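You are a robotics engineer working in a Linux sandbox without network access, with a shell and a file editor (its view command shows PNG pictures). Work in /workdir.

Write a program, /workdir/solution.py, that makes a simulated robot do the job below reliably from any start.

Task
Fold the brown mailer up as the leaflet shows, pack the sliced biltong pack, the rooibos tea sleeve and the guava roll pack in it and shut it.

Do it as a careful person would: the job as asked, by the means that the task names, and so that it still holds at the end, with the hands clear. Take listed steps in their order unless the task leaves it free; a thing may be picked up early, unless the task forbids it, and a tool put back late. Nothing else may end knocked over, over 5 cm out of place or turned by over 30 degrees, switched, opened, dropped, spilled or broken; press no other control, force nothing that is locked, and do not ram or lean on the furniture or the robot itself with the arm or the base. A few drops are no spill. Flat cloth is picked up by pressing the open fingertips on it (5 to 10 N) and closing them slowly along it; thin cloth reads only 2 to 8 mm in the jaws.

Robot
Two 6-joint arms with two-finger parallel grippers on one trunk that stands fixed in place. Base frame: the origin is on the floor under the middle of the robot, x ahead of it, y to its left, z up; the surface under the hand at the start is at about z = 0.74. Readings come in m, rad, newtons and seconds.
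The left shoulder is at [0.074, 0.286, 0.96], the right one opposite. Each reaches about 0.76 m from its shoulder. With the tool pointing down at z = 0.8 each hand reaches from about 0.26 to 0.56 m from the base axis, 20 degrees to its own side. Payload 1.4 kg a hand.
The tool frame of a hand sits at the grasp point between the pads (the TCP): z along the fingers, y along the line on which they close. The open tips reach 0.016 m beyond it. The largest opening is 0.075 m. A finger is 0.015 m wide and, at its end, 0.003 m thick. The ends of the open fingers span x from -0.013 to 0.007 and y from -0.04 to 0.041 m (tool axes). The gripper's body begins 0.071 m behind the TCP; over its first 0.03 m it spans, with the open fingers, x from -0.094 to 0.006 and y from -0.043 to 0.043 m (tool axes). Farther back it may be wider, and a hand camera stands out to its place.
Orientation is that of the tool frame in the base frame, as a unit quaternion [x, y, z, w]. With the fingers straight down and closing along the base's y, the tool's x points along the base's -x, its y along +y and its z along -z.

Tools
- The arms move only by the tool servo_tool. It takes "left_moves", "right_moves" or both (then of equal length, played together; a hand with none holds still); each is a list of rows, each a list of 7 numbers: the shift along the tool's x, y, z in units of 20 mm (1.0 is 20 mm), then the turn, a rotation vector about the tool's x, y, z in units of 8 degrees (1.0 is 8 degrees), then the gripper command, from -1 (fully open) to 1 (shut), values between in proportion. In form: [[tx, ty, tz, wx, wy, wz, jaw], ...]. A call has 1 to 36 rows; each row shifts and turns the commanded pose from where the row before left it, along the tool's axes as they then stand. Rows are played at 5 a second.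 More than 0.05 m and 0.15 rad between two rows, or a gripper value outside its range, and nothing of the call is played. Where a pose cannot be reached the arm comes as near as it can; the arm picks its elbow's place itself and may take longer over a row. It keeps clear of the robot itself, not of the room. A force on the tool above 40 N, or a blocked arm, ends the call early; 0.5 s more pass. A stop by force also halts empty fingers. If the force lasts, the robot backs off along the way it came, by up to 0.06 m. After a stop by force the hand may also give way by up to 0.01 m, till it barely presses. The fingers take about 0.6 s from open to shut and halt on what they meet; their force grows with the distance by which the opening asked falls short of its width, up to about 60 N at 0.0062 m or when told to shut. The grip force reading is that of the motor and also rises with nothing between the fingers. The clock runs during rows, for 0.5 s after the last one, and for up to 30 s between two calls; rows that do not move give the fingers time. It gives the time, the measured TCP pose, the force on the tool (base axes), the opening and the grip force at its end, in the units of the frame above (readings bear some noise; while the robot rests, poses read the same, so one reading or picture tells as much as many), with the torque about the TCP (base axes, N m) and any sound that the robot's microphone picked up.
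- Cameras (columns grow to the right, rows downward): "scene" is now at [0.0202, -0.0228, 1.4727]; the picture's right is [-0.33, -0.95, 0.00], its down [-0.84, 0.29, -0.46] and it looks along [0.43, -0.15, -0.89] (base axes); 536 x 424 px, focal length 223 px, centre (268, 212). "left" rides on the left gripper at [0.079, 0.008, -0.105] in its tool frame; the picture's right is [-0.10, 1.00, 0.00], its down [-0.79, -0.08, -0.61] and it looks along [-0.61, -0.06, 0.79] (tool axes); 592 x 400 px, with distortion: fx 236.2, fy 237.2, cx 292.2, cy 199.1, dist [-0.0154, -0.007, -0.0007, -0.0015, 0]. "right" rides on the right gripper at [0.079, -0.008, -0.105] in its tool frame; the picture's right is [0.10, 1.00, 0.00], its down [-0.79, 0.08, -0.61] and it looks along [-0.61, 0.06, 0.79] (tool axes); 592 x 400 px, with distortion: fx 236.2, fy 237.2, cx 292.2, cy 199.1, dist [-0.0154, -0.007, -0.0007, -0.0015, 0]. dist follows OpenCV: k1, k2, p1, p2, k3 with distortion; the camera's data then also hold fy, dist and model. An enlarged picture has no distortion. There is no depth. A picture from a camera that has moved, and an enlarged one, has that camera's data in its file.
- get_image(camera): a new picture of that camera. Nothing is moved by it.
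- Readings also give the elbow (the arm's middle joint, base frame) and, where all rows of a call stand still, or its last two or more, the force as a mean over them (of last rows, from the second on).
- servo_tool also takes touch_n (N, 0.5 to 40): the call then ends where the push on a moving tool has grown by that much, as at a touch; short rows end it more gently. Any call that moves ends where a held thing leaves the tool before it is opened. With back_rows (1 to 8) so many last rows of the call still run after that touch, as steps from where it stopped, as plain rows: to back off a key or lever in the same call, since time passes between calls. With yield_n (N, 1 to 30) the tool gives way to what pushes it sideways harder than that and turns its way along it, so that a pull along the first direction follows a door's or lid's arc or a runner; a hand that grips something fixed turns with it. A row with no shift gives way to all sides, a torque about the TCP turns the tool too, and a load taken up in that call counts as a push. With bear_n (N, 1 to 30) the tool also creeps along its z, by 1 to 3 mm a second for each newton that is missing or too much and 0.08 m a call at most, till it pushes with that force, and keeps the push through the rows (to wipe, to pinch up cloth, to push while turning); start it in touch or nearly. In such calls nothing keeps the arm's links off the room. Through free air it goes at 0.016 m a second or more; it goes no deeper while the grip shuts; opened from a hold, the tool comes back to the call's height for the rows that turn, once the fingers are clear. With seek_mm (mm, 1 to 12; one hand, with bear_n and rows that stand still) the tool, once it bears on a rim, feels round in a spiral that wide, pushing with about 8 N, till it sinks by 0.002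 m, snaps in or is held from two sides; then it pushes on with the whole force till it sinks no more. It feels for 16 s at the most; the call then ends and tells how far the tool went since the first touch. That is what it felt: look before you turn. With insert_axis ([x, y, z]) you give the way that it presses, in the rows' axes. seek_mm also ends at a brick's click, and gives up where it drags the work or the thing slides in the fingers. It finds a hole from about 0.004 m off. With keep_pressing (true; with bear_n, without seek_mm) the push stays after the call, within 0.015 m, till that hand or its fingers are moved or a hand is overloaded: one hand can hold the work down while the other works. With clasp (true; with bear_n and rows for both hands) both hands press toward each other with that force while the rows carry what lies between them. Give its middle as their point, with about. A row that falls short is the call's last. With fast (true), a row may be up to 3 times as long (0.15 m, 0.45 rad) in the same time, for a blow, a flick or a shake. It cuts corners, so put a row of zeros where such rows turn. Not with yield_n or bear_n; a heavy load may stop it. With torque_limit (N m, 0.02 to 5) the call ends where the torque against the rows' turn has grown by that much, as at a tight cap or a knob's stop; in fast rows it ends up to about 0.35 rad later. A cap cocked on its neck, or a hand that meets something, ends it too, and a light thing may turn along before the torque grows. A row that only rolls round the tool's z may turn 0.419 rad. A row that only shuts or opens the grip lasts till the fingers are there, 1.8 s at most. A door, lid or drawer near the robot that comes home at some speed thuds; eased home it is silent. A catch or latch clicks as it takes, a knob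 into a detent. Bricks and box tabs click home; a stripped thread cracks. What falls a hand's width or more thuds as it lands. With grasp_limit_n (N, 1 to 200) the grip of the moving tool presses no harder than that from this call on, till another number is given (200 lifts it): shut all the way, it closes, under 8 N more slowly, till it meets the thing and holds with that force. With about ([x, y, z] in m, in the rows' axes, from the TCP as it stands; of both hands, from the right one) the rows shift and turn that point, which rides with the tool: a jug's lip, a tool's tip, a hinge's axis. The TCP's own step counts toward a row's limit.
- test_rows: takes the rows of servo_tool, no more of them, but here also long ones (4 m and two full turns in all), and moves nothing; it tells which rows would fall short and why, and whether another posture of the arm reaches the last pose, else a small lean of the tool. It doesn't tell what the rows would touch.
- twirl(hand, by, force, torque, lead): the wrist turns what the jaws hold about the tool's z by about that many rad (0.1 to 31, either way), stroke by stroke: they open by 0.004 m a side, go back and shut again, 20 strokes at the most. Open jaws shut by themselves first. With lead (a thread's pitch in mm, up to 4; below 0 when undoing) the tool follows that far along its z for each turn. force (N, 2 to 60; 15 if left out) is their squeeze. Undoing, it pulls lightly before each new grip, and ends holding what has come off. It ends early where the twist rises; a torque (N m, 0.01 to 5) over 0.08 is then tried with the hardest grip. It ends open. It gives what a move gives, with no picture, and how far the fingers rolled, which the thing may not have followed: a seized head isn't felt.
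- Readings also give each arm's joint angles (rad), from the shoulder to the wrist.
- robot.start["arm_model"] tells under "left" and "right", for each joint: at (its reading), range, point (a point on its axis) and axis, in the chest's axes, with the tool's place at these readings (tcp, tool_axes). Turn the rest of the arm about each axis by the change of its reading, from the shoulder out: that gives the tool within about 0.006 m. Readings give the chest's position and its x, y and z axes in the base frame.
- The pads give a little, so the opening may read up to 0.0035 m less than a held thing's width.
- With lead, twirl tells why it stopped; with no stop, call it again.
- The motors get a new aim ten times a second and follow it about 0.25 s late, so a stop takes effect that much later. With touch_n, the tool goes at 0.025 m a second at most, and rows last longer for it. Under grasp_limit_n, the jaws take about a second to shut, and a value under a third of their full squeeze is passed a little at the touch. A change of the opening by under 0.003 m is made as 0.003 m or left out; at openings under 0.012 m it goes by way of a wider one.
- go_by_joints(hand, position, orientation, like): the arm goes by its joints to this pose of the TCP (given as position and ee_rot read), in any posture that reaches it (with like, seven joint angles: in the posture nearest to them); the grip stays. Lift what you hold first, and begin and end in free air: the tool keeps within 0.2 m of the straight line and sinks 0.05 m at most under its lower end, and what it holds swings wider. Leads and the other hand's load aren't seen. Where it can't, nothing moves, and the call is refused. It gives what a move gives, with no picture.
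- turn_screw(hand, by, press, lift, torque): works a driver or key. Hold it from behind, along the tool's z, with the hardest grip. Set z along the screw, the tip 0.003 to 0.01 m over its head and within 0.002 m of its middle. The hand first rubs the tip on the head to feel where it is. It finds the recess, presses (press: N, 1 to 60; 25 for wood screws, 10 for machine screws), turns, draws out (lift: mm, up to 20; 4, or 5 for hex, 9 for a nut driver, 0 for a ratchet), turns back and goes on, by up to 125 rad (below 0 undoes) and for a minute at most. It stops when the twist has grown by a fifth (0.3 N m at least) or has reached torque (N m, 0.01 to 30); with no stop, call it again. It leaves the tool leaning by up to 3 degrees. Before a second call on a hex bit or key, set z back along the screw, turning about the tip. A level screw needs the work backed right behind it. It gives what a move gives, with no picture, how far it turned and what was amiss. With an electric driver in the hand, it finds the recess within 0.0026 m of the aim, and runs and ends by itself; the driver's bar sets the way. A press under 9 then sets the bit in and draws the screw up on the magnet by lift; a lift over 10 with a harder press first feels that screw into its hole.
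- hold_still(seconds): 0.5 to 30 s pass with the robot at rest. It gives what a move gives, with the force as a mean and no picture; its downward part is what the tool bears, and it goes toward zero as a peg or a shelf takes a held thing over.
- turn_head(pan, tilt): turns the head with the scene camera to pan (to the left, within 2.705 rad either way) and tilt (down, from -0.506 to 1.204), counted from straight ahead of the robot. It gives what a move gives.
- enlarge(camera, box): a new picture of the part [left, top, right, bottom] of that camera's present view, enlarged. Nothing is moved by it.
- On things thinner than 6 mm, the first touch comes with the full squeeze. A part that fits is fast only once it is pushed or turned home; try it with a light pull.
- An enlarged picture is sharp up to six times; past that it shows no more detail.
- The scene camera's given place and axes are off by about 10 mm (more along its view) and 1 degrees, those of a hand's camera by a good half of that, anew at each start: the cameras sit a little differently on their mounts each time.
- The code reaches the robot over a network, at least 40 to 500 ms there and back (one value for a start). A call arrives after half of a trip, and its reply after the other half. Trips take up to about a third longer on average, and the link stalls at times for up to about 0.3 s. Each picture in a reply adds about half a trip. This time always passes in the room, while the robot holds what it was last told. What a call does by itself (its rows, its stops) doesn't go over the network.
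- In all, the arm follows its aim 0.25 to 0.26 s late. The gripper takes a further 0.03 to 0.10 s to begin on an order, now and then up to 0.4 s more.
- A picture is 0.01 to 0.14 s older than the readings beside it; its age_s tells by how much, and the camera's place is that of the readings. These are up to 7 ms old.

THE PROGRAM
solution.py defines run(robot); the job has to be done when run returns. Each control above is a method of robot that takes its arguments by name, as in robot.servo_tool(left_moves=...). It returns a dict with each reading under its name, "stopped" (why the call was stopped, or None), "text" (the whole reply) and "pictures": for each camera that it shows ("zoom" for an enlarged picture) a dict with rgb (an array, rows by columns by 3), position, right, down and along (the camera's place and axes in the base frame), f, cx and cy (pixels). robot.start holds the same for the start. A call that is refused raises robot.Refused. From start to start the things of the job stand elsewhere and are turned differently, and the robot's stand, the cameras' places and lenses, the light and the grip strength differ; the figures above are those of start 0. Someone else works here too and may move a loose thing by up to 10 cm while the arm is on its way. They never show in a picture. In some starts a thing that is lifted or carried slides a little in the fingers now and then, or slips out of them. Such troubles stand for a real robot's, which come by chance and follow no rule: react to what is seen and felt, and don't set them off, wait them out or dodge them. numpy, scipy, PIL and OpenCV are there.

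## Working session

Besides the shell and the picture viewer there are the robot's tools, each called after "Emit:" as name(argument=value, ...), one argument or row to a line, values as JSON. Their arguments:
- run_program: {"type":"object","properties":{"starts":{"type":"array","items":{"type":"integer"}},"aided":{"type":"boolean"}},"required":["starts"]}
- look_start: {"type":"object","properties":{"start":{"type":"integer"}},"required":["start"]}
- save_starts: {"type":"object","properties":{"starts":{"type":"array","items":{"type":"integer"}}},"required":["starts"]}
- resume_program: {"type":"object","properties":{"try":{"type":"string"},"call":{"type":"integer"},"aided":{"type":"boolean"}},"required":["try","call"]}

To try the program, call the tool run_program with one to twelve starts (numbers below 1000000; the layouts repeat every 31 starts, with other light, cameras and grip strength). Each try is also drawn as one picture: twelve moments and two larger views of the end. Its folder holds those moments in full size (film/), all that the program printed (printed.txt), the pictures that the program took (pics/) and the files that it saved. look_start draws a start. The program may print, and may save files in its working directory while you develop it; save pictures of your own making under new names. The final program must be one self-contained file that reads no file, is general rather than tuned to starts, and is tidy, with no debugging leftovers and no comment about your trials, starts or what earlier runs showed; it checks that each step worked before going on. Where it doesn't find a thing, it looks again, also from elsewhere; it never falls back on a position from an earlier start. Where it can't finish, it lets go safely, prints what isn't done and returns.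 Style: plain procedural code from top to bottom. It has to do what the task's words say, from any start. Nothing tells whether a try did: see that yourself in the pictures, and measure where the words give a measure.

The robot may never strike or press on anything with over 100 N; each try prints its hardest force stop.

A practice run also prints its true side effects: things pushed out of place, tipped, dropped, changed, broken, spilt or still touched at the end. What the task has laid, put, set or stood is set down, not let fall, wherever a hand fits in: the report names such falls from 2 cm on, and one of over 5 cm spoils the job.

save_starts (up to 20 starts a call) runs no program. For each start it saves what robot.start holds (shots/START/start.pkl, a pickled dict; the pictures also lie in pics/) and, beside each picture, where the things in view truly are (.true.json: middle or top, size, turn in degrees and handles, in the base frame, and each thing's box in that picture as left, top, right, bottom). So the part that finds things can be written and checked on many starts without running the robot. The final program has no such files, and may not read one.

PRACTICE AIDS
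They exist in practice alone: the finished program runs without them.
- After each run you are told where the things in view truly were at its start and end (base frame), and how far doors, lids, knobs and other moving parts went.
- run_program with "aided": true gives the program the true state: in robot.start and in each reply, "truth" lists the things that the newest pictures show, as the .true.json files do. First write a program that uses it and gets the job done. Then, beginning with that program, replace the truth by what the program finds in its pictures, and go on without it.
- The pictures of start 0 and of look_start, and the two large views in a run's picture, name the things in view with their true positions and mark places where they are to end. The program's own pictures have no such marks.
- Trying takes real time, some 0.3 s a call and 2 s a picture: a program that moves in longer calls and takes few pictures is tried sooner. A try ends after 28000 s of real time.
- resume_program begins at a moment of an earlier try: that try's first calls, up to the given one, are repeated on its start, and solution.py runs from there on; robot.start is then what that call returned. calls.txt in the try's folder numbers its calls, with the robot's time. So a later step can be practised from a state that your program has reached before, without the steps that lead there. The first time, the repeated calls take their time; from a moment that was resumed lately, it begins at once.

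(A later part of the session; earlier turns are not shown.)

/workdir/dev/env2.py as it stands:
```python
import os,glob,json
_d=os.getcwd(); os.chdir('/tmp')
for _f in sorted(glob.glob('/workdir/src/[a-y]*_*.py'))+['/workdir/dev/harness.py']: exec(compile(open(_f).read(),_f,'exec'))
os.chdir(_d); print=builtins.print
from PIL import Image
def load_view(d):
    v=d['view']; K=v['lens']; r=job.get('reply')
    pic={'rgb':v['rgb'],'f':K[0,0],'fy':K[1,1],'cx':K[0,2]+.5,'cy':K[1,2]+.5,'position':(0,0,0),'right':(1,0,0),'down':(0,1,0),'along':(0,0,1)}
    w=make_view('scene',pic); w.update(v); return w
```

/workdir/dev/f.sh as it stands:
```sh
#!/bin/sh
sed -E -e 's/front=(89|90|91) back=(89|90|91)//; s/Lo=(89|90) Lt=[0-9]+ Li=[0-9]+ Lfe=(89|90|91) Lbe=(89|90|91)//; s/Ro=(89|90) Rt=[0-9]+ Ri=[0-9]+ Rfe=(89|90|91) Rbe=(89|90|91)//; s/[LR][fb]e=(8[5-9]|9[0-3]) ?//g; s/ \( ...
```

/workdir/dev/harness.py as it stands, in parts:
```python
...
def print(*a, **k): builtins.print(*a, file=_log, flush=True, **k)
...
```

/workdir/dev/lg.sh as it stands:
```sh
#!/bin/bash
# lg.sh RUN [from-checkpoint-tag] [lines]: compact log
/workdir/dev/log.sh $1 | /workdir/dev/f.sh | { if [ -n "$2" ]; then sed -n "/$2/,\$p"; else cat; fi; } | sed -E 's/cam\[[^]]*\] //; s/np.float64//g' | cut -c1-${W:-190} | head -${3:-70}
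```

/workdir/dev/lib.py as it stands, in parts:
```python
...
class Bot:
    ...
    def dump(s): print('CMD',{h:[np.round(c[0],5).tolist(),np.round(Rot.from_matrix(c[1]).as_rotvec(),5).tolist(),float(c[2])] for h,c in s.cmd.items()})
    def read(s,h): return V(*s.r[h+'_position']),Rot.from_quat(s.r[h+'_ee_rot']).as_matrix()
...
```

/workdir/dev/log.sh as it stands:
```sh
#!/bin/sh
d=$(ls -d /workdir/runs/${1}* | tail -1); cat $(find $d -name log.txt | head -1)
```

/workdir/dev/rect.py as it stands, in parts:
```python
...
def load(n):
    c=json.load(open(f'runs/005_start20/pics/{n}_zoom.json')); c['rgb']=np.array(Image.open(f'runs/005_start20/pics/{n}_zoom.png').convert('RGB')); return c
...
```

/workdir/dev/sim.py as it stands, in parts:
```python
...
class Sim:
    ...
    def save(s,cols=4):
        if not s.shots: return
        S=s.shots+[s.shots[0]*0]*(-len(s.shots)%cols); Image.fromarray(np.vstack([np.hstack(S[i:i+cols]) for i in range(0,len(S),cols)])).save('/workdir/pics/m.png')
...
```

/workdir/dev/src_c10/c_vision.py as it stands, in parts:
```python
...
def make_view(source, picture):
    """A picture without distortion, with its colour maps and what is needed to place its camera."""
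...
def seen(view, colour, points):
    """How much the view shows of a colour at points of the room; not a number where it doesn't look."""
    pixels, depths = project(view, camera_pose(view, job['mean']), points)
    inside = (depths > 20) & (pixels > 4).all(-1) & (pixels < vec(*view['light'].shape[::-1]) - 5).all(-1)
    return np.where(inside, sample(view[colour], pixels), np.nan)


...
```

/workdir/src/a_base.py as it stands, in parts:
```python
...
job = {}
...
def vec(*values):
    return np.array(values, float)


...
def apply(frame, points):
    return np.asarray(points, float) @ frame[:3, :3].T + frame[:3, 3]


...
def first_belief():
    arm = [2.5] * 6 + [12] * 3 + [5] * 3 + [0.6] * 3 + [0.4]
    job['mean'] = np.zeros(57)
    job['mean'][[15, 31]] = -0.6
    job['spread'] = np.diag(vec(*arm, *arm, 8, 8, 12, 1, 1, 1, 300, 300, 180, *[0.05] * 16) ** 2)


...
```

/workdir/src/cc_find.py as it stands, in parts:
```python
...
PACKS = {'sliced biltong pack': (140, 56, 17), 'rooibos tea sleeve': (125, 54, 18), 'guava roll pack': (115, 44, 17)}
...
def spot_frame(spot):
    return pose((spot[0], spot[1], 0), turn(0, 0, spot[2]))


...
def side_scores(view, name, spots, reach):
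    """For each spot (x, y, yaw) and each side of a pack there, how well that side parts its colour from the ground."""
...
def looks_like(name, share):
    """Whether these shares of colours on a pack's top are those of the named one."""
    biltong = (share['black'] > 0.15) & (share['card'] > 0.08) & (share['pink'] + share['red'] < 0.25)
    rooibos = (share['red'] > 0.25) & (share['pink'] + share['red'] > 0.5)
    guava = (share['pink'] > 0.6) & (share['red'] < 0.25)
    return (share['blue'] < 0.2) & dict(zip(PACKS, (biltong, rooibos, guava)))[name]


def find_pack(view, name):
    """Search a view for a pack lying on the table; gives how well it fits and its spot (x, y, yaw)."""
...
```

Emit:
run_program(
  starts=[1,2,16,22],
  aided=true,
)

```text
start 1: the program ran to its end; ended at 286 s after 129 calls; force stops 0; side effects: home parcel front is still touched; picture: runs/075_start1/film.png
truly, at the start (base frame, m): brown mailer middle [0.389, 0.039, 0.741], turned -75.0 degrees; sliced biltong pack middle [0.335, 0.503, 0.748], turned -155.0 degrees; brown mailer inside top [0.393, 0.04, 0.743], turned -75.0 degrees; rooibos tea sleeve middle [0.583, -0.203, 0.749], turned -106.0 degrees; guava roll pack middle [0.344, -0.294, 0.748], turned 34.0 degrees; brown mailer left outer wall middle [0.352, 0.174, 0.741], turned to 0.0 degrees (shut 90.0, open 0.0); brown mailer left wall top middle [0.342, 0.213, 0.741], turned to 0.0 degrees (shut 90.0, open 0.0); brown mailer right front ear middle [0.329, -0.109, 0.741], turned to -0.0 degrees (shut 90.0, open 0.0); brown mailer right wall top middle [0.436, -0.134, 0.741], turned to 0.0 degrees (shut 90.0, open 0.0); brown mailer right inner wall middle [0.447, -0.172, 0.741], turned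 to 0.0 degrees (shut 90.0, open 0.0); brown mailer left inner wall middle [0.332, 0.251, 0.741], turned to 0.0 degrees (shut 90.0, open 0.0); brown mailer left back ear middle [0.449, 0.188, 0.741], turned to 0.0 degrees (shut 90.0, open 0.0); brown mailer left front ear middle [0.262, 0.137, 0.741], turned to -0.0 degrees (shut 90.0, open 0.0); brown mailer right outer wall middle [0.426, -0.096, 0.741], turned to -0.0 degrees (shut 90.0, open 0.0); brown mailer back wall middle [0.484, 0.065, 0.741], turned to -0.0 degrees (shut 90.0, open 0.0); brown mailer front wall middle [0.295, 0.014, 0.741], turned to 0.0 degrees (shut 90.0, open 0.0)
truly, at the end (base frame, m): brown mailer middle [0.457, 0.023, 0.741], turned -90.0 degrees; sliced biltong pack middle [0.335, 0.503, 0.748], turned -155.0 degrees; brown mailer inside top [0.461, 0.023, 0.743], turned -90.0 degrees; guava roll pack middle [0.347, -0.388, 0.748], turned 34.0 degrees; brown mailer front wall middle [0.396, 0.024, 0.778], turned to 90.4 degrees (shut 90.0, open 0.0); brown mailer right front ear middle [0.376, -0.096, 0.777], turned to -44.2 degrees (shut 90.0, open 0.0); brown mailer left front ear middle [0.424, 0.118, 0.776], turned to 101.7 degrees (shut 90.0, open 0.0); brown mailer right outer wall middle [0.456, -0.117, 0.742], turned to 0.0 degrees (shut 90.0, open 0.0); brown mailer left outer wall middle [0.458, 0.163, 0.742], turned to 0.0 degrees (shut 90.0, open 0.0); brown mailer left wall top middle [0.458, 0.203, 0.742], turned to 13.4 degrees (shut 90.0, open 0.0); brown mailer left inner wall middle [0.459, 0.241, 0.753], turned to 2.4 degrees (shut 90.0, open 0.0); brown mailer right wall top middle [0.456, -0.156, 0.742], turned to 13.2 degrees (shut 90.0, open 0.0); brown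 mailer right back ear middle [0.549, -0.077, 0.773], turned to 90.1 degrees (shut 90.0, open 0.0); brown mailer back wall middle [0.555, 0.023, 0.746], turned to 7.0 degrees (shut 90.0, open 0.0); brown mailer left back ear middle [0.551, 0.123, 0.773], turned to 90.2 degrees (shut 90.0, open 0.0); brown mailer right inner wall middle [0.456, -0.194, 0.753], turned to 2.0 degrees (shut 90.0, open 0.0)
truly, parts that move: brown mailer left outer wall turns from 90 (shut) to 0 (open) degrees: 0 at the start, 0 to 0.7 on the way, 0 at the end; brown mailer left wall top turns from 90 (shut) to 0 (open) degrees: 0 at the start, 0 to 38.3 on the way, 13.4 at the end; brown mailer right front ear turns from 90 (shut) to 0 (open) degrees: -0 at the start, -77.2 to 0.1 on the way, -44.2 at the end; brown mailer right wall top turns from 90 (shut) to 0 (open) degrees: 0 at the start, -0.1 to 38 on the way, 13.2 at the end; brown mailer right inner wall turns from 90 (shut) to 0 (open) degrees: 0 at the start, -0.1 to 16.6 on the way, 2 at the end; brown mailer left inner wall turns from 90 (shut) to 0 (open) degrees: 0 at the start, -0.1 to 16.8 on the way, 2.4 at the end; brown mailer left back ear turns from 90 (shut) to 0 (open) degrees: 0 at the start, 0 to 172 on the way, 90.2 at the end; brown mailer left front ear turns from 90 (shut) to 0 (open) degrees: -0 at the start, -77.2 to 172 on the way, 101.7 at the end

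start 2: the program ran to its end; ended at 293 s after 136 calls; force stops 0; side effects: home parcel front is still touched; picture: runs/075_start2/film.png
truly, at the start (base frame, m): brown mailer middle [0.361, 0.014, 0.741], turned -107.0 degrees; sliced biltong pack middle [0.558, 0.387, 0.748], turned -91.0 degrees; brown mailer inside top [0.365, 0.013, 0.743], turned -107.0 degrees; rooibos tea sleeve middle [0.556, -0.289, 0.749], turned -100.0 degrees; guava roll pack middle [0.405, -0.294, 0.748], turned 154.0 degrees; brown mailer right outer wall middle [0.321, -0.12, 0.741], turned to -0.0 degrees (shut 90.0, open 0.0); brown mailer right wall top middle [0.31, -0.158, 0.741], turned to 0.0 degrees (shut 90.0, open 0.0); brown mailer right inner wall middle [0.299, -0.196, 0.741], turned to 0.0 degrees (shut 90.0, open 0.0); brown mailer right front ear middle [0.232, -0.081, 0.741], turned to -0.0 degrees (shut 90.0, open 0.0); brown mailer right back ear middle [0.417, -0.136, 0.741], turned to 0.0 degrees (shut 90.0, open 0.0); brown mailer front wall middle [0.267, 0.042, 0.741], turned to 0.0 degrees (shut 90.0, open 0.0); brown mailer left front ear middle [0.305, 0.164, 0.741], turned to -0.0 degrees (shut 90.0, open 0.0); brown mailer back wall middle [0.455, -0.014, 0.741], turned to -0.0 degrees (shut 90.0, open 0.0); brown mailer left outer wall middle [0.401, 0.149, 0.741], turned to 0.0 degrees (shut 90.0, open 0.0); brown mailer right lid wing middle [0.513, -0.156, 0.741], turned to 0.0 degrees (shut 90.0, open 0.0); brown mailer left wall top middle [0.412, 0.187, 0.741], turned to 0.0 degrees (shut 90.0, open 0.0)
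truly, at the end (base frame, m): brown mailer middle [0.462, 0.025, 0.741], turned -88.0 degrees; sliced biltong pack middle [0.517, 0.436, 0.748], turned -90.0 degrees; brown mailer inside top [0.466, 0.025, 0.743], turned -88.0 degrees; brown mailer front wall middle [0.401, 0.023, 0.778], turned to 90.3 degrees (shut 90.0, open 0.0); brown mailer right front ear middle [0.385, -0.097, 0.777], turned to -44.3 degrees (shut 90.0, open 0.0); brown mailer left front ear middle [0.426, 0.121, 0.777], turned to 94.7 degrees (shut 90.0, open 0.0); brown mailer right outer wall middle [0.467, -0.115, 0.742], turned to 0.0 degrees (shut 90.0, open 0.0); brown mailer left outer wall middle [0.458, 0.165, 0.742], turned to 0.0 degrees (shut 90.0, open 0.0); brown mailer left wall top middle [0.457, 0.205, 0.742], turned to 10.0 degrees (shut 90.0, open 0.0); brown mailer left inner wall middle [0.456, 0.243, 0.752], turned to 4.6 degrees (shut 90.0, open 0.0); brown mailer right wall top middle [0.468, -0.155, 0.742], turned to 13.8 degrees (shut 90.0, open 0.0); brown mailer right back ear middle [0.554, -0.072, 0.777], turned to 89.8 degrees (shut 90.0, open 0.0); brown mailer left back ear middle [0.548, 0.127, 0.777], turned to 90.1 degrees (shut 90.0, open 0.0); brown mailer back wall middle [0.559, 0.028, 0.75], turned to 14.0 degrees (shut 90.0, open 0.0); brown mailer right inner wall middle [0.469, -0.193, 0.752], turned to 0.5 degrees (shut 90.0, open 0.0); brown mailer lid middle [0.653, 0.031, 0.773], turned to -0.5 degrees (shut 90.0, open 0.0)
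truly, parts that move: brown mailer right outer wall turns from 90 (shut) to 0 (open) degrees: -0 at the start, -0 to 0.1 on the way, 0 at the end; brown mailer right wall top turns from 90 (shut) to 0 (open) degrees: 0 at the start, 0 to 39.8 on the way, 13.8 at the end; brown mailer right inner wall turns from 90 (shut) to 0 (open) degrees: 0 at the start, 0 to 15.5 on the way, 0.5 at the end; brown mailer right front ear turns from 90 (shut) to 0 (open) degrees: -0 at the start, -77.5 to 0.2 on the way, -44.3 at the end; brown mailer right back ear turns from 90 (shut) to 0 (open) degrees: 0 at the start, 0 to 172 on the way, 89.8 at the end; brown mailer front wall turns from 90 (shut) to 0 (open) degrees: 0 at the start, 0 to 161 on the way, 90.3 at the end; brown mailer left front ear turns from 90 (shut) to 0 (open) degrees: -0 at the start, -77.5 to 172 on the way, 94.7 at the end; brown mailer back wall turns from 90 (shut) to 0 (open) degrees: -0 at the start, -0 to 45.7 on the way, 14 at the end

start 16: the program ran to its end; ended at 374 s after 186 calls; force stops 0; side effects: home parcel front is still touched; picture: runs/075_start16/film.png
truly, at the start (base frame, m): brown mailer middle [0.444, 0.093, 0.741], turned 41.0 degrees; sliced biltong pack middle [0.295, 0.449, 0.748], turned 49.0 degrees; brown mailer inside top [0.442, 0.096, 0.743], turned 41.0 degrees; rooibos tea sleeve middle [0.365, -0.279, 0.749], turned 158.0 degrees; guava roll pack middle [0.215, -0.27, 0.748], turned -47.0 degrees; brown mailer back wall middle [0.38, 0.168, 0.741], turned to -0.0 degrees (shut 90.0, open 0.0); brown mailer left inner wall middle [0.278, -0.05, 0.741], turned to 0.0 degrees (shut 90.0, open 0.0); brown mailer lid middle [0.317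, 0.241, 0.741], turned to -0.0 degrees (shut 90.0, open 0.0); brown mailer left wall top middle [0.308, -0.024, 0.741], turned to 0.0 degrees (shut 90.0, open 0.0); brown mailer left front ear middle [0.41, -0.063, 0.741], turned to -0.0 degrees (shut 90.0, open 0.0); brown mailer left back ear middle [0.284, 0.083, 0.741], turned to 0.0 degrees (shut 90.0, open 0.0); brown mailer left outer wall middle [0.338, 0.002, 0.741], turned to 0.0 degrees (shut 90.0, open 0.0); brown mailer left lid wing middle [0.227, 0.163, 0.741], turned to 0.0 degrees (shut 90.0, open 0.0); brown mailer right back ear middle [0.478, 0.25, 0.741], turned to 0.0 degrees (shut 90.0, open 0.0); brown mailer right lid wing middle [0.408, 0.318, 0.741], turned to 0.0 degrees (shut 90.0, open 0.0); brown mailer tuck flap middle [0.257, 0.311, 0.741], turned to -0.0 degrees (shut 90.0, open 0.0)
truly, at the end (base frame, m): brown mailer middle [0.46, 0.028, 0.741], turned -88.0 degrees; sliced biltong pack middle [0.324, 0.451, 0.748], turned 49.0 degrees; brown mailer inside top [0.464, 0.028, 0.743], turned -88.0 degrees; guava roll pack middle [0.314, -0.503, 0.748], turned -48.0 degrees; brown mailer front wall middle [0.4, 0.026, 0.778], turned to 91.4 degrees (shut 90.0, open 0.0); brown mailer right front ear middle [0.385, -0.095, 0.777], turned to -44.2 degrees (shut 90.0, open 0.0); brown mailer left front ear middle [0.423, 0.121, 0.776], turned to 101.8 degrees (shut 90.0, open 0.0); brown mailer right outer wall middle [0.465, -0.112, 0.742], turned to 0.0 degrees (shut 90.0, open 0.0); brown mailer left outer wall middle [0.455, 0.168, 0.742], turned to 0.0 degrees (shut 90.0, open 0.0); brown mailer left wall top middle [0.454, 0.208, 0.742], turned to 7.1 degrees (shut 90.0, open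 0.0); brown mailer left inner wall middle [0.452, 0.246, 0.752], turned to 8.1 degrees (shut 90.0, open 0.0); brown mailer right wall top middle [0.467, -0.152, 0.742], turned to 13.0 degrees (shut 90.0, open 0.0); brown mailer right back ear middle [0.553, -0.068, 0.777], turned to 90.1 degrees (shut 90.0, open 0.0); brown mailer left back ear middle [0.545, 0.131, 0.777], turned to 89.6 degrees (shut 90.0, open 0.0); brown mailer back wall middle [0.557, 0.032, 0.751], turned to 14.2 degrees (shut 90.0, open 0.0); brown mailer right inner wall middle [0.468, -0.189, 0.753], turned to 2.6 degrees (shut 90.0, open 0.0)
truly, parts that move: brown mailer back wall turns from 90 (shut) to 0 (open) degrees: -0 at the start, -0 to 46.3 on the way, 14.2 at the end; brown mailer left inner wall turns from 90 (shut) to 0 (open) degrees: 0 at the start, 0 to 29 on the way, 8.1 at the end; brown mailer lid turns from 90 (shut) to 0 (open) degrees: -0 at the start, -0.3 to 0.1 on the way, -0.3 at the end; brown mailer left wall top turns from 90 (shut) to 0 (open) degrees: 0 at the start, 0 to 27.1 on the way, 7.1 at the end; brown mailer left front ear turns from 90 (shut) to 0 (open) degrees: -0 at the start, -77.2 to 172 on the way, 101.8 at the end; brown mailer left back ear turns from 90 (shut) to 0 (open) degrees: 0 at the start, 0 to 172 on the way, 89.6 at the end; brown mailer left outer wall turns from 90 (shut) to 0 (open) degrees: 0 at the start, 0 to 0.5 on the way, 0 at the end; brown mailer left lid wing turns from 90 (shut) to 0 (open) degrees: 0 at the start, 0 to 0.5 on the way, 0.4 at the end

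start 22: the program ran to its end; ended at 66 s after 64 calls; force stops 0; side effects: none; picture: runs/075_start22/film.png
truly, at the start (base frame, m): brown mailer middle [0.429, 0.038, 0.741], turned 156.0 degrees; sliced biltong pack middle [0.252, 0.271, 0.748], turned -27.0 degrees; brown mailer inside top [0.427, 0.034, 0.743], turned 156.0 degrees; rooibos tea sleeve middle [0.47, -0.454, 0.749], turned 80.0 degrees; guava roll pack middle [0.253, -0.362, 0.748], turned -176.0 degrees; brown mailer right back ear middle [0.273, 0.001, 0.741], turned to 0.0 degrees (shut 90.0, open 0.0); brown mailer right outer wall middle [0.301, 0.095, 0.741], turned to 0.0 degrees (shut 90.0, open 0.0); brown mailer right wall top middle [0.264, 0.111, 0.741], turned to 0.0 degrees (shut 90.0, open 0.0); brown mailer right inner wall middle [0.228, 0.127, 0.741], turned to 0.0 degrees (shut 90.0, open 0.0); brown mailer tuck flap middle [0.312, -0.225, 0.741], turned to -0.0 degrees (shut 90.0, open 0.0); brown mailer lid middle [0.35, -0.14, 0.741], turned to -0.0 degrees (shut 90.0, open 0.0); brown mailer right lid wing middle [0.241, -0.092, 0.741], turned to 0.0 degrees (shut 90.0, open 0.0); brown mailer back wall middle [0.389, -0.052, 0.741], turned to -0.0 degrees (shut 90.0, open 0.0); brown mailer right front ear middle [0.351, 0.178, 0.741], turned to -0.0 degrees (shut 90.0, open 0.0); brown mailer left lid wing middle [0.459, -0.188, 0.741], turned to 0.0 degrees (shut 90.0, open 0.0); brown mailer front wall middle [0.468, 0.127, 0.741], turned to 0.0 degrees (shut 90.0, open 0.0)
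truly, at the end (base frame, m): brown mailer middle [0.429, 0.038, 0.741], turned 156.0 degrees; sliced biltong pack middle [0.252, 0.271, 0.748], turned -27.0 degrees; brown mailer inside top [0.427, 0.034, 0.743], turned 156.0 degrees; rooibos tea sleeve middle [0.47, -0.454, 0.749], turned 80.0 degrees; guava roll pack middle [0.253, -0.362, 0.748], turned -176.0 degrees; brown mailer tuck flap middle [0.312, -0.225, 0.741], turned to -0.0 degrees (shut 90.0, open 0.0); brown mailer left lid wing middle [0.459, -0.188, 0.741], turned to 0.0 degrees (shut 90.0, open 0.0); brown mailer right front ear middle [0.351, 0.178, 0.741], turned to -0.0 degrees (shut 90.0, open 0.0); brown mailer lid middle [0.35, -0.14, 0.741], turned to -0.0 degrees (shut 90.0, open 0.0); brown mailer right inner wall middle [0.228, 0.127, 0.741], turned to 0.0 degrees (shut 90.0, open 0.0); brown mailer right wall top middle [0.264, 0.111, 0.741], turned to 0.0 degrees (shut 90.0, open 0.0); brown mailer front wall middle [0.468, 0.127, 0.741], turned to 0.0 degrees (shut 90.0, open 0.0); brown mailer right lid wing middle [0.241, -0.092, 0.741], turned to 0.0 degrees (shut 90.0, open 0.0); leaflet middle [0.737, -0.494, 0.873], turned -94.0 degrees; brown mailer right outer wall middle [0.301, 0.095, 0.741], turned to 0.0 degrees (shut 90.0, open 0.0); brown mailer left back ear middle [0.506, -0.102, 0.741], turned to 0.0 degrees (shut 90.0, open 0.0)
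truly, parts that move: brown mailer right back ear turns from 90 (shut) to 0 (open) degrees: 0 at the start, 0 to 0 on the way, 0 at the end; brown mailer right outer wall turns from 90 (shut) to 0 (open) degrees: 0 at the start, 0 to 0 on the way, 0 at the end; brown mailer right wall top turns from 90 (shut) to 0 (open) degrees: 0 at the start, 0 to 0 on the way, 0 at the end; brown mailer right inner wall turns from 90 (shut) to 0 (open) degrees: 0 at the start, 0 to 0 on the way, 0 at the end; brown mailer tuck flap turns from 90 (shut) to 0 (open) degrees: -0 at the start, -0 to -0 on the way, -0 at the end; brown mailer lid turns from 90 (shut) to 0 (open) degrees: -0 at the start, -0 to -0 on the way, -0 at the end; brown mailer right lid wing turns from 90 (shut) to 0 (open) degrees: 0 at the start, 0 to 0 on the way, 0 at the end; brown mailer back wall turns from 90 (shut) to 0 (open) degrees: -0 at the start, -0 to -0 on the way, -0 at the end
```

```bash
cd /workdir; W=200 dev/lg.sh 075_start1/ "checkpoint.* s_front" 40; echo; for s in 2 16; do W=200 dev/lg.sh 075_start$s "checkpoint.* s_front" 40 | tail -4; echo; done; W=200 dev/lg.sh 075_start22 "" 60
```

```text
 ERR [-3.9 1.5 0.3] Lt:12/7 Li:3/8 Lfe:-44/102
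GIVE UP dev: belief is off
[184] end (460,28,-87.9) front=91 back=14 Lt=7 Li=8 Lfe=102 Rt=13 Ri=3 Rfe=-44 
 sli[-427.8 -120.2 8. ] -43/0 roo[429.1 -87. 9. ] 82/0 gua[ 525.2 -165.6 8. ] 40/0

 find_box (np.float32(0.86300635), np.int64(426), np.int64(30), 155)
 obs[4] s ok 508/1082 box[-0.1 1.3 0. ] 
 obs[6] l ok 900/1733 box[-1.3 1.4 0.2] 
 obs[7] r ok 986/1438 box[ 2.1 -1.8 0.2] 
 obs[9] l ok 1206/1736 box[ 2.1 -0.6 -0. ] 
 obs[10] r ok 1133/1369 box[-0.7 0. 0.1] 
 obs[12] l ok 744/1405 box[-0.9 -0.1 0. ] 
 obs[13] r ok 698/1195 box[ 0.5 -0. 0. ] 
 obs[15] l ok 1000/1592 box[-0.9 -1. -0.2] 
 obs[16] r ok 787/983 box[ 0.3 0.1 -0. ] 
 obs[18] l ok 1066/1493 box[ 0.1 -0.1 -0.1] 
 obs[19] r ok 1279/1353 box[-0.2 -0.2 -0. ] 
 obs[21] l ok 687/911 box[-0. -0.1 0. ] 
 obs[22] r ok 800/986 box[-0. 0.1 0. ] 
 calibrated 12 0.0
 ERR cal [-2. -9. -0.9] 
[24] start (429,38,156.0) 
== checkpoint 24 s_start t=21
survey {'sliced ': ((0.92), array([249.8, 267.4, 151.3])), 'rooibos': ((0.88), array([ 464. , -464.6, 79.7])), 'guava r': (0.35, None)}
survey {'sliced ': ((0.91), array([250.7, 266.9, 151.2])), 'rooibos': ((0.87), array([ 458.3, -463. , 78.9])), 'guava r': (0.35, None)}
GIVE UP not found: sliced biltong pack or rooibos tea sleeve or guava roll pack
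[64] end (429,38,156.0) 
 sli[ 256.5 -140.9 8. ] -3/0 roo[-237.6 432.8 9. ] -76/0 gua[ -1.9 437. 8. ] 28/0
```

```bash
cd /workdir && ls runs/075_start1 runs/075_start22 | head -80; cat runs/075_start16/log.txt | dev/f.sh | sed -E 's/cam\[[^]]*\] //; s/np.float64//g' | cut -c1-200 | sed -n '/checkpoint.* s_front/,$p'
```

```text
runs/075_start1:
calls.txt
film
film.png
log.txt
obs004.jpg
obs004.pkl
obs006.jpg
obs006.pkl
obs007.jpg
obs007.pkl
obs009.jpg
obs009.pkl
obs010.jpg
obs010.pkl
obs012.jpg
obs012.pkl
obs013.jpg
obs013.pkl
obs015.jpg
obs015.pkl
obs016.jpg
obs016.pkl
obs018.jpg
obs018.pkl
obs019.jpg
obs019.pkl
obs021.jpg
obs021.pkl
obs022.jpg
obs022.pkl
obs046.jpg
obs046.pkl
obs050.jpg
obs050.pkl
obs054.jpg
obs054.pkl
obs055.jpg
obs055.pkl
obs062.jpg
obs062.pkl
obs067.jpg
obs067.pkl
obs074.jpg
obs074.pkl
obs079.jpg
obs079.pkl
obs086.jpg
obs086.pkl
obs093.jpg
obs093.pkl
obs108.jpg
obs108.pkl
obs115.jpg
obs115.pkl
obs129.jpg
obs129.pkl
pics
pk031.pkl
pk037.pkl
pk039.pkl
pk044.pkl
printed.txt
solution.py
state024.pkl
state044.pkl
state055.pkl
state093.pkl
state115.pkl

runs/075_start22:
calls.txt
film
film.png
log.txt
obs004.jpg
obs004.pkl
obs006.jpg
obs006.pkl
obs007.jpg
== checkpoint 171 s_front t=347
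[175] pinched (463,27,-87.9) front=96 back=15 Lt=7 Li=8 Lfe=-44 Rt=13 Ri=2 Rfe=-44 | r tip[ 43.1 -63.6 33.5] e[-0.9 -1.3 -0.3] F[1. 0.4 1.1] w2.1
[180] swept (462,27,-87.6) front=91 back=15 Lt=7 Li=8 Lfe=170 Rt=13 Ri=3 Rfe=-44 | l tip[-61.4 -91.9 24.5] e[-0.3 -4.4 -0.4] F[-1.1 4. -0.9] w70.1 | r tip[ 44.2 -66.5 31.9] e[ 0.4 -2.1 -2.1] F[-0.7 1.
[181] nipped (460,28,-87.9) front=91 back=14 Lt=7 Li=8 Lfe=172 Rt=13 Ri=3 Rfe=-44 | l tip[-59.1 -62. 23.6] e[-0.1 -2.2 -1.4] F[ 0.5 -1.4 0.2] w8.2 | r tip[ 45.4 -66. 31.8] e[ 0.1 -3.7 -2.1] F[-0.3 0.1
[182] left front ear (460,28,-87.9) front=91 back=14 Lt=7 Li=8 Lfe=102 Rt=13 Ri=3 Rfe=-44 
 look [] card 668 bare 0.023
 obs[184] s ok 1167/1995 box[-2.5 1.5 0.1] front=91 Lt=12 Li=3 Lfe=-44 Rt=13 Ri=3
 obs[184] l ok 594/643 box[ 0. -0.1 0. ] Lt=12 Li=3 Lfe=-44 Rt=13 Ri=3
 ERR [-3.9 1.5 0.3] Lt:12/7 Li:3/8 Lfe:-44/102
GIVE UP dev: belief is off
[184] end (460,28,-87.9) front=91 back=14 Lt=7 Li=8 Lfe=102 Rt=13 Ri=3 Rfe=-44 
 sli[-427.8 -120.2 8. ] -43/0 roo[429.1 -87. 9. ] 82/0 gua[ 525.2 -165.6 8. ] 40/0
```

View /workdir/runs/075_start22/film.png

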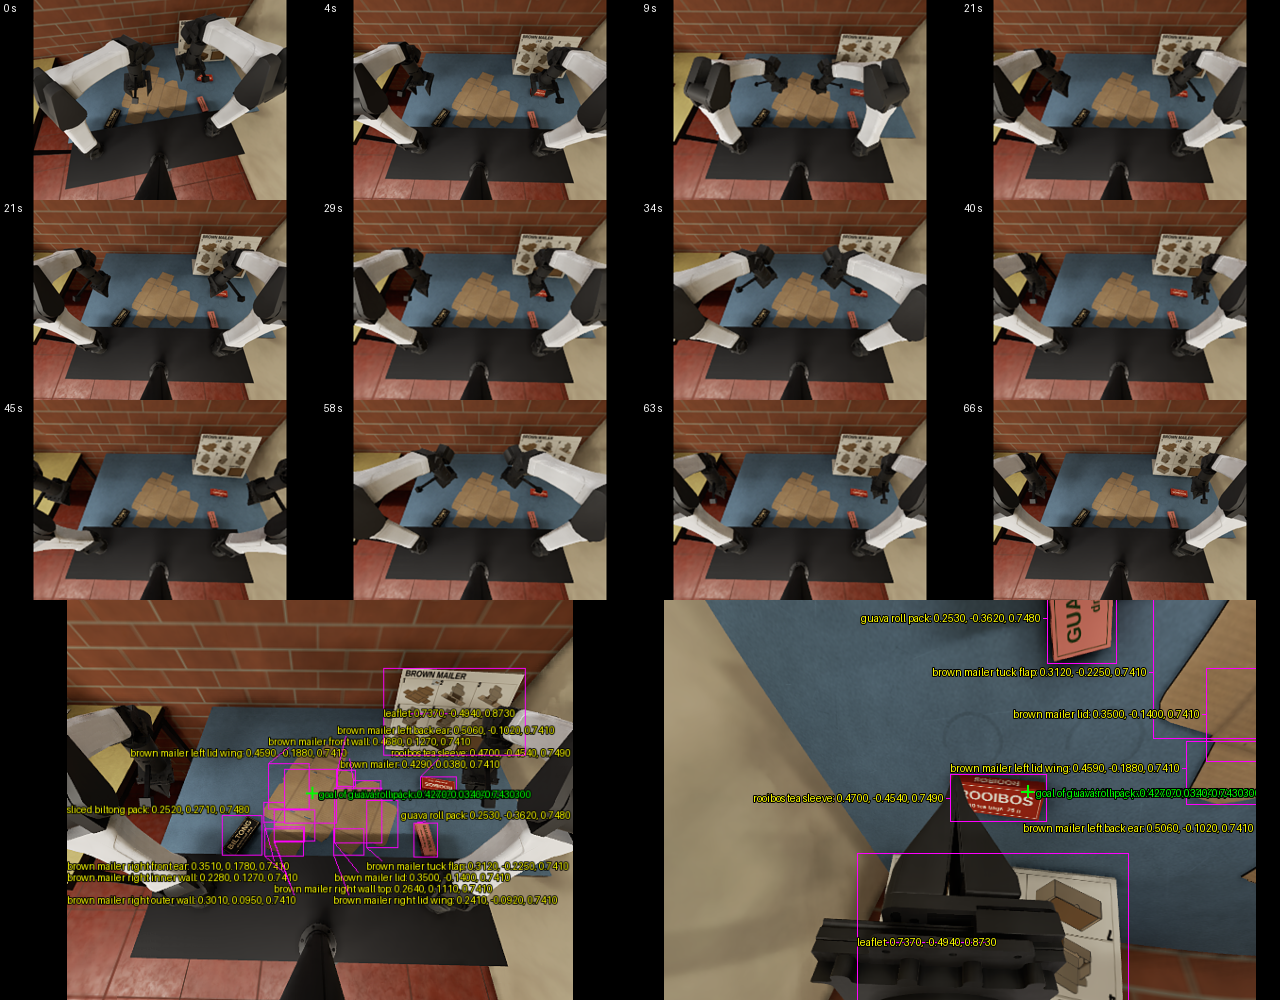

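```bash
cd /workdir && grep -h "nipped" runs/0[67]*/log.txt | sed -E 's/.*(Lfe=[-0-9]+).*(Rfe=[-0-9]+)/\1 \2/; s/tip\[[^]]*\] e\[[^]]*\] F\[[^]]*\]//g' | sort | uniq -c | head -30; ls runs/075_start22/pics | head -50; cat dev/pk.py
```

```text
      1 Lfe=172 Rfe=-44 Rbe=90 | l  w7.8 | r  w2.0
      1 Lfe=172 Rfe=-44 Rbe=90 | l  w8.1 | r  w2.1
      1 Lfe=172 Rfe=-44 Rbe=90 | l  w8.2 | r  w2.1
000_left.json
000_left.png
000_right.json
000_right.png
000_scene.json
000_scene.png
004_scene.json
004_scene.png
006_left.json
006_left.png
007_right.json
007_right.png
009_left.json
009_left.png
010_right.json
010_right.png
013_left.json
013_left.png
014_right.json
014_right.png
016_left.json
016_left.png
017_right.json
017_right.png
020_left.json
020_left.png
021_right.json
021_right.png
023_left.json
023_left.png
024_right.json
024_right.png
027_scene.json
027_scene.png
029_zoom.json
029_zoom.png
030_left.json
030_left.png
031_zoom.json
031_zoom.png
032_right.json
032_right.png
035_zoom.json
035_zoom.png
036_left.json
036_left.png
037_zoom.json
037_zoom.png
038_right.json
038_right.png
exec(open('/workdir/dev/env2.py').read())
import pickle
NAMES={'sliced biltong pack':'biltong','rooibos tea sleeve':'rooibos','guava roll pack':'guava'}
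def shots():
    for i in range(31):
        st=pickle.load(open(f'/workdir/shots/{i}/start.pkl','rb')); job['reply']=st
        for cam in st['pictures']:
            T=json.load(open(f'/workdir/shots/{i}/pics/000_{cam}.true.json'))['things']
            yield i,cam,make_view(cam,st['pictures'][cam]),{NAMES.get(t['name'],t['name']):t for t in T}
```

```bash
cd /workdir && cat > dev/a2.py <<'EOF'
exec(open('/workdir/dev/env2.py').read())
import pickle
def pic(run,name):
    d=json.load(open(f'/workdir/runs/{run}/pics/{name}.json')); d['rgb']=np.array(Image.open(f'/workdir/runs/{run}/pics/{name}.png').convert('RGB')); return d
def shares(view,name,spot):
    L,W,H=PACKS[name]
    top=apply(spot_frame(spot),[(x*L,y*W,H) for x in np.linspace(-.4,.4,17) for y in np.linspace(-.4,.4,9)])
    return {c:round(float(np.nan_to_num(seen(view,c,top)).mean()),2) for c in ('blue','card','pink','red','black','warm','green','light')}
if __name__=='__main__':
    job.update(pickle.load(open('/workdir/runs/075_start22/state024.pkl','rb')))
    ims=[]
    for n in ('031_zoom','037_zoom'):
        v=make_view('scene',pic('075_start22',n)); print(n,find_pack(v,'guava roll pack'),shares(v,'guava roll pack',vec(251,-368,4)),shares(v,'rooibos tea sleeve',vec(464,-464,80)))
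        ims.append(v['rgb'])
        t=(v['warm']<-.15)&(v['light']>35); print([np.median(v[c][t]) for c in ('warm','green','light')])
    Image.fromarray(np.hstack(ims)).save('pics/m.png')
EOF
python dev/a2.py
```

```text
031_zoom (0, None) {'blue': 0.0, 'card': 0.0, 'pink': 0.6, 'red': 0.4, 'black': 0.01, 'warm': 0.84, 'green': -0.37, 'light': 97.83} {'blue': 0.0, 'card': 0.0, 'pink': 0.35, 'red': 0.65, 'black': 0.0, 'warm': 1.25, 'green': -0.44, 'light': 96.13}
[np.float32(-0.26468146), np.float32(0.13305473), np.float32(84.15844)]
037_zoom (0, None) {'blue': 0.0, 'card': 0.0, 'pink': 0.67, 'red': 0.33, 'black': 0.02, 'warm': 0.83, 'green': -0.35, 'light': 102.78} {'blue': 0.0, 'card': 0.02, 'pink': 0.22, 'red': 0.29, 'black': 0.5, 'warm': 0.66, 'green': -0.17, 'light': 70.26}
[np.float32(-0.26151204), np.float32(0.12930202), np.float32(87.68608)]
```

Emit:
save_starts(
  starts=[100,101,102,103,104,105,106,107,108,109,110,111,112,113,114,115,116,117,118,119],
)

```text
shots/100: start.pkl, pics/000_scene.true.json, pics/000_right.true.json, pics/000_left.true.json
shots/101: start.pkl, pics/000_scene.true.json, pics/000_right.true.json, pics/000_left.true.json
shots/102: start.pkl, pics/000_scene.true.json, pics/000_right.true.json, pics/000_left.true.json
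shots/103: start.pkl, pics/000_scene.true.json, pics/000_right.true.json, pics/000_left.true.json
shots/104: start.pkl, pics/000_scene.true.json, pics/000_right.true.json, pics/000_left.true.json
shots/105: start.pkl, pics/000_scene.true.json, pics/000_right.true.json, pics/000_left.true.json
shots/106: start.pkl, pics/000_scene.true.json, pics/000_right.true.json, pics/000_left.true.json
shots/107: start.pkl, pics/000_scene.true.json, pics/000_right.true.json, pics/000_left.true.json
shots/108: start.pkl, pics/000_scene.true.json, pics/000_right.true.json, pics/000_left.true.json
shots/109: start.pkl, pics/000_scene.true.json, pics/000_right.true.json, pics/000_left.true.json
shots/110: start.pkl, pics/000_scene.true.json, pics/000_right.true.json, pics/000_left.true.json
shots/111: start.pkl, pics/000_scene.true.json, pics/000_right.true.json, pics/000_left.true.json
shots/112: start.pkl, pics/000_scene.true.json, pics/000_right.true.json, pics/000_left.true.json
shots/113: start.pkl, pics/000_scene.true.json, pics/000_right.true.json, pics/000_left.true.json
shots/114: start.pkl, pics/000_scene.true.json, pics/000_right.true.json, pics/000_left.true.json
shots/115: start.pkl, pics/000_scene.true.json, pics/000_right.true.json, pics/000_left.true.json
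shots/116: start.pkl, pics/000_scene.true.json, pics/000_right.true.json, pics/000_left.true.json
shots/117: start.pkl, pics/000_scene.true.json, pics/000_right.true.json, pics/000_left.true.json
shots/118: start.pkl, pics/000_scene.true.json, pics/000_right.true.json, pics/000_left.true.json
shots/119: start.pkl, pics/000_scene.true.json, pics/000_right.true.json, pics/000_left.true.json
```

```bash
cd /workdir && cat > dev/a3.py <<'EOF'
exec(open('/workdir/dev/env2.py').read())
import pickle
def feats(view,name,spot):
    around = np.stack(np.meshgrid(*[np.arange(-3, 4)] * 3), -1).reshape(-1, 3)
    for step, reach in ((5,9),(2, 6), (1, 4), (0.6, 3)):
        sc = side_scores(view, name, spot + step * around*(1,1,.5), reach).mean(1)
        spot = spot + step * (around*(1,1,.5))[sc > sc.max() - 0.02].mean(0)
    score=np.sort(side_scores(view, name, spot[None], 9)[0]) @ (0.25, 0.5, 0.25, 0)
    L,W,H=PACKS[name]
    top=apply(spot_frame(spot),[(x*L,y*W,H) for x in np.linspace(-.4,.4,33) for y in np.linspace(-.33,.33,11)])
    g={c:seen(view,c,top) for c in ('blue','card','pink','red','black','warm','green','light')}
    if np.isnan(g['red']).mean()>0.25 or score<0.6: return None
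    ok=~np.isnan(g['red']); g={c:v[ok] for c,v in g.items()}
    t=(view['warm']<-.15)&(view['light']>35); u=[np.median(view[c][t]) for c in ('warm','green','light')]
    r=g['warm']-u[0]-g['green']+u[1]
    return dict(score=score,corr=np.corrcoef(r,g['light'])[0,1],p50=np.median(r),p85=np.percentile(r,85),light=np.median(g['light'])/u[2],ok=bool(looks_like(name,{c:v.mean() for c,v in g.items()})),**{c:g[c].mean() for c in ('blue','card','pink','red','black')})
R=[]
for d in sorted(glob.glob('/workdir/shots/*')):
    st=pickle.load(open(d+'/start.pkl','rb')); job['reply']=st; first_belief()
    for cam in st['pictures']:
        v=make_view(cam,st['pictures'][cam])
        for t in json.load(open(f'{d}/pics/000_{cam}.true.json'))['things']:
            if t['name'] in PACKS:
                f=feats(v,t['name'],vec(t['centre'][0]*1000,t['centre'][1]*1000,t['yaw']))
                if f: R.append(dict(f,name=t['name'][:3],src='start '+cam[0].replace('l','h').replace('r','h'),id=d[15:]))
for f in glob.glob('/workdir/runs/0[67]*/pk*.pkl'):
    D_=pickle.load(open(f,'rb')); job['mean']=D_['mean']
    if len(D_['mean'])!=57: continue
    v=load_view(D_)
    for t in D_['truth'] or []:
        if t['name'] in PACKS and t['centre'][2]<0.755:
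            x=feats(v,t['name'],vec(t['centre'][0]*1000,t['centre'][1]*1000,t['yaw']))
            if x: R.append(dict(x,name=t['name'][:3],src='hover',id=f[14:]))
pickle.dump(R,open('/tmp/R.pkl','wb'))
for n in ('sli','roo','gua'):
    for s in ('start s','start h','hover'):
        r=[x for x in R if x['name']==n and x['src']==s]
        if r: print(n,s,len(r),'ok',sum(x['ok'] for x in r),' '.join(f"{k}[{min(x[k] for x in r):.2f} {np.median([x[k] for x in r]):.2f} {max(x[k] for x in r):.2f}]" for k in ('corr','p50','p85','light','card','pink','red','black')))
EOF
time python dev/a3.py 2>&1 | tail -20
```

```text
sli start s 35 ok 32 corr[-0.81 -0.40 0.45] p50[0.30 0.66 0.80] p85[0.32 0.71 0.87] light[0.61 0.81 1.73] card[0.00 0.75 0.94] pink[0.00 0.00 0.04] red[0.00 0.00 0.00] black[0.00 0.35 0.52]
sli start h 24 ok 24 corr[-0.83 0.13 0.88] p50[0.59 0.65 0.77] p85[0.62 0.69 0.90] light[0.45 0.72 0.94] card[0.35 0.66 0.88] pink[0.00 0.00 0.02] red[0.00 0.00 0.00] black[0.22 0.44 0.71]
sli hover 58 ok 58 corr[-0.90 0.22 0.72] p50[0.46 0.59 0.75] p85[0.53 0.64 0.89] light[0.30 0.47 0.81] card[0.23 0.45 0.78] pink[0.00 0.00 0.02] red[0.00 0.00 0.00] black[0.21 0.58 0.80]
roo start s 6 ok 5 corr[-0.97 -0.96 -0.95] p50[1.07 1.59 1.78] p85[1.40 2.15 2.32] light[1.04 1.26 2.15] card[0.00 0.00 0.00] pink[0.43 0.54 0.68] red[0.08 0.46 0.57] black[0.00 0.00 0.00]
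roo start h 13 ok 13 corr[-0.97 -0.97 -0.96] p50[1.46 1.75 2.00] p85[1.91 2.49 2.81] light[0.96 1.09 1.25] card[0.00 0.00 0.00] pink[0.39 0.46 0.67] red[0.33 0.54 0.61] black[0.00 0.00 0.00]
roo hover 47 ok 46 corr[-0.98 -0.96 0.48] p50[0.56 1.95 2.54] p85[1.75 2.66 3.14] light[0.51 0.96 1.21] card[0.00 0.00 0.17] pink[0.11 0.39 0.65] red[0.15 0.57 0.65] black[0.00 0.00 0.73]
gua start s 11 ok 10 corr[-0.83 -0.41 0.76] p50[0.66 1.07 1.47] p85[0.70 1.11 1.57] light[0.61 1.36 2.78] card[0.00 0.00 0.01] pink[0.28 0.99 1.00] red[0.00 0.00 0.09] black[0.00 0.00 0.50]
gua start h 17 ok 17 corr[0.24 0.71 0.83] p50[0.94 1.21 1.42] p85[0.95 1.23 1.48] light[1.27 1.42 1.71] card[0.00 0.02 0.08] pink[0.86 0.97 1.00] red[0.00 0.00 0.01] black[0.00 0.00 0.00]
gua hover 45 ok 45 corr[-0.60 0.71 0.91] p50[0.90 1.13 1.54] p85[0.95 1.17 1.60] light[1.20 1.41 1.80] card[0.00 0.04 0.16] pink[0.79 0.91 1.00] red[0.00 0.00 0.15] black[0.00 0.00 0.04]
real	0m50.740s
user	0m50.387s
sys	0m0.448s
```

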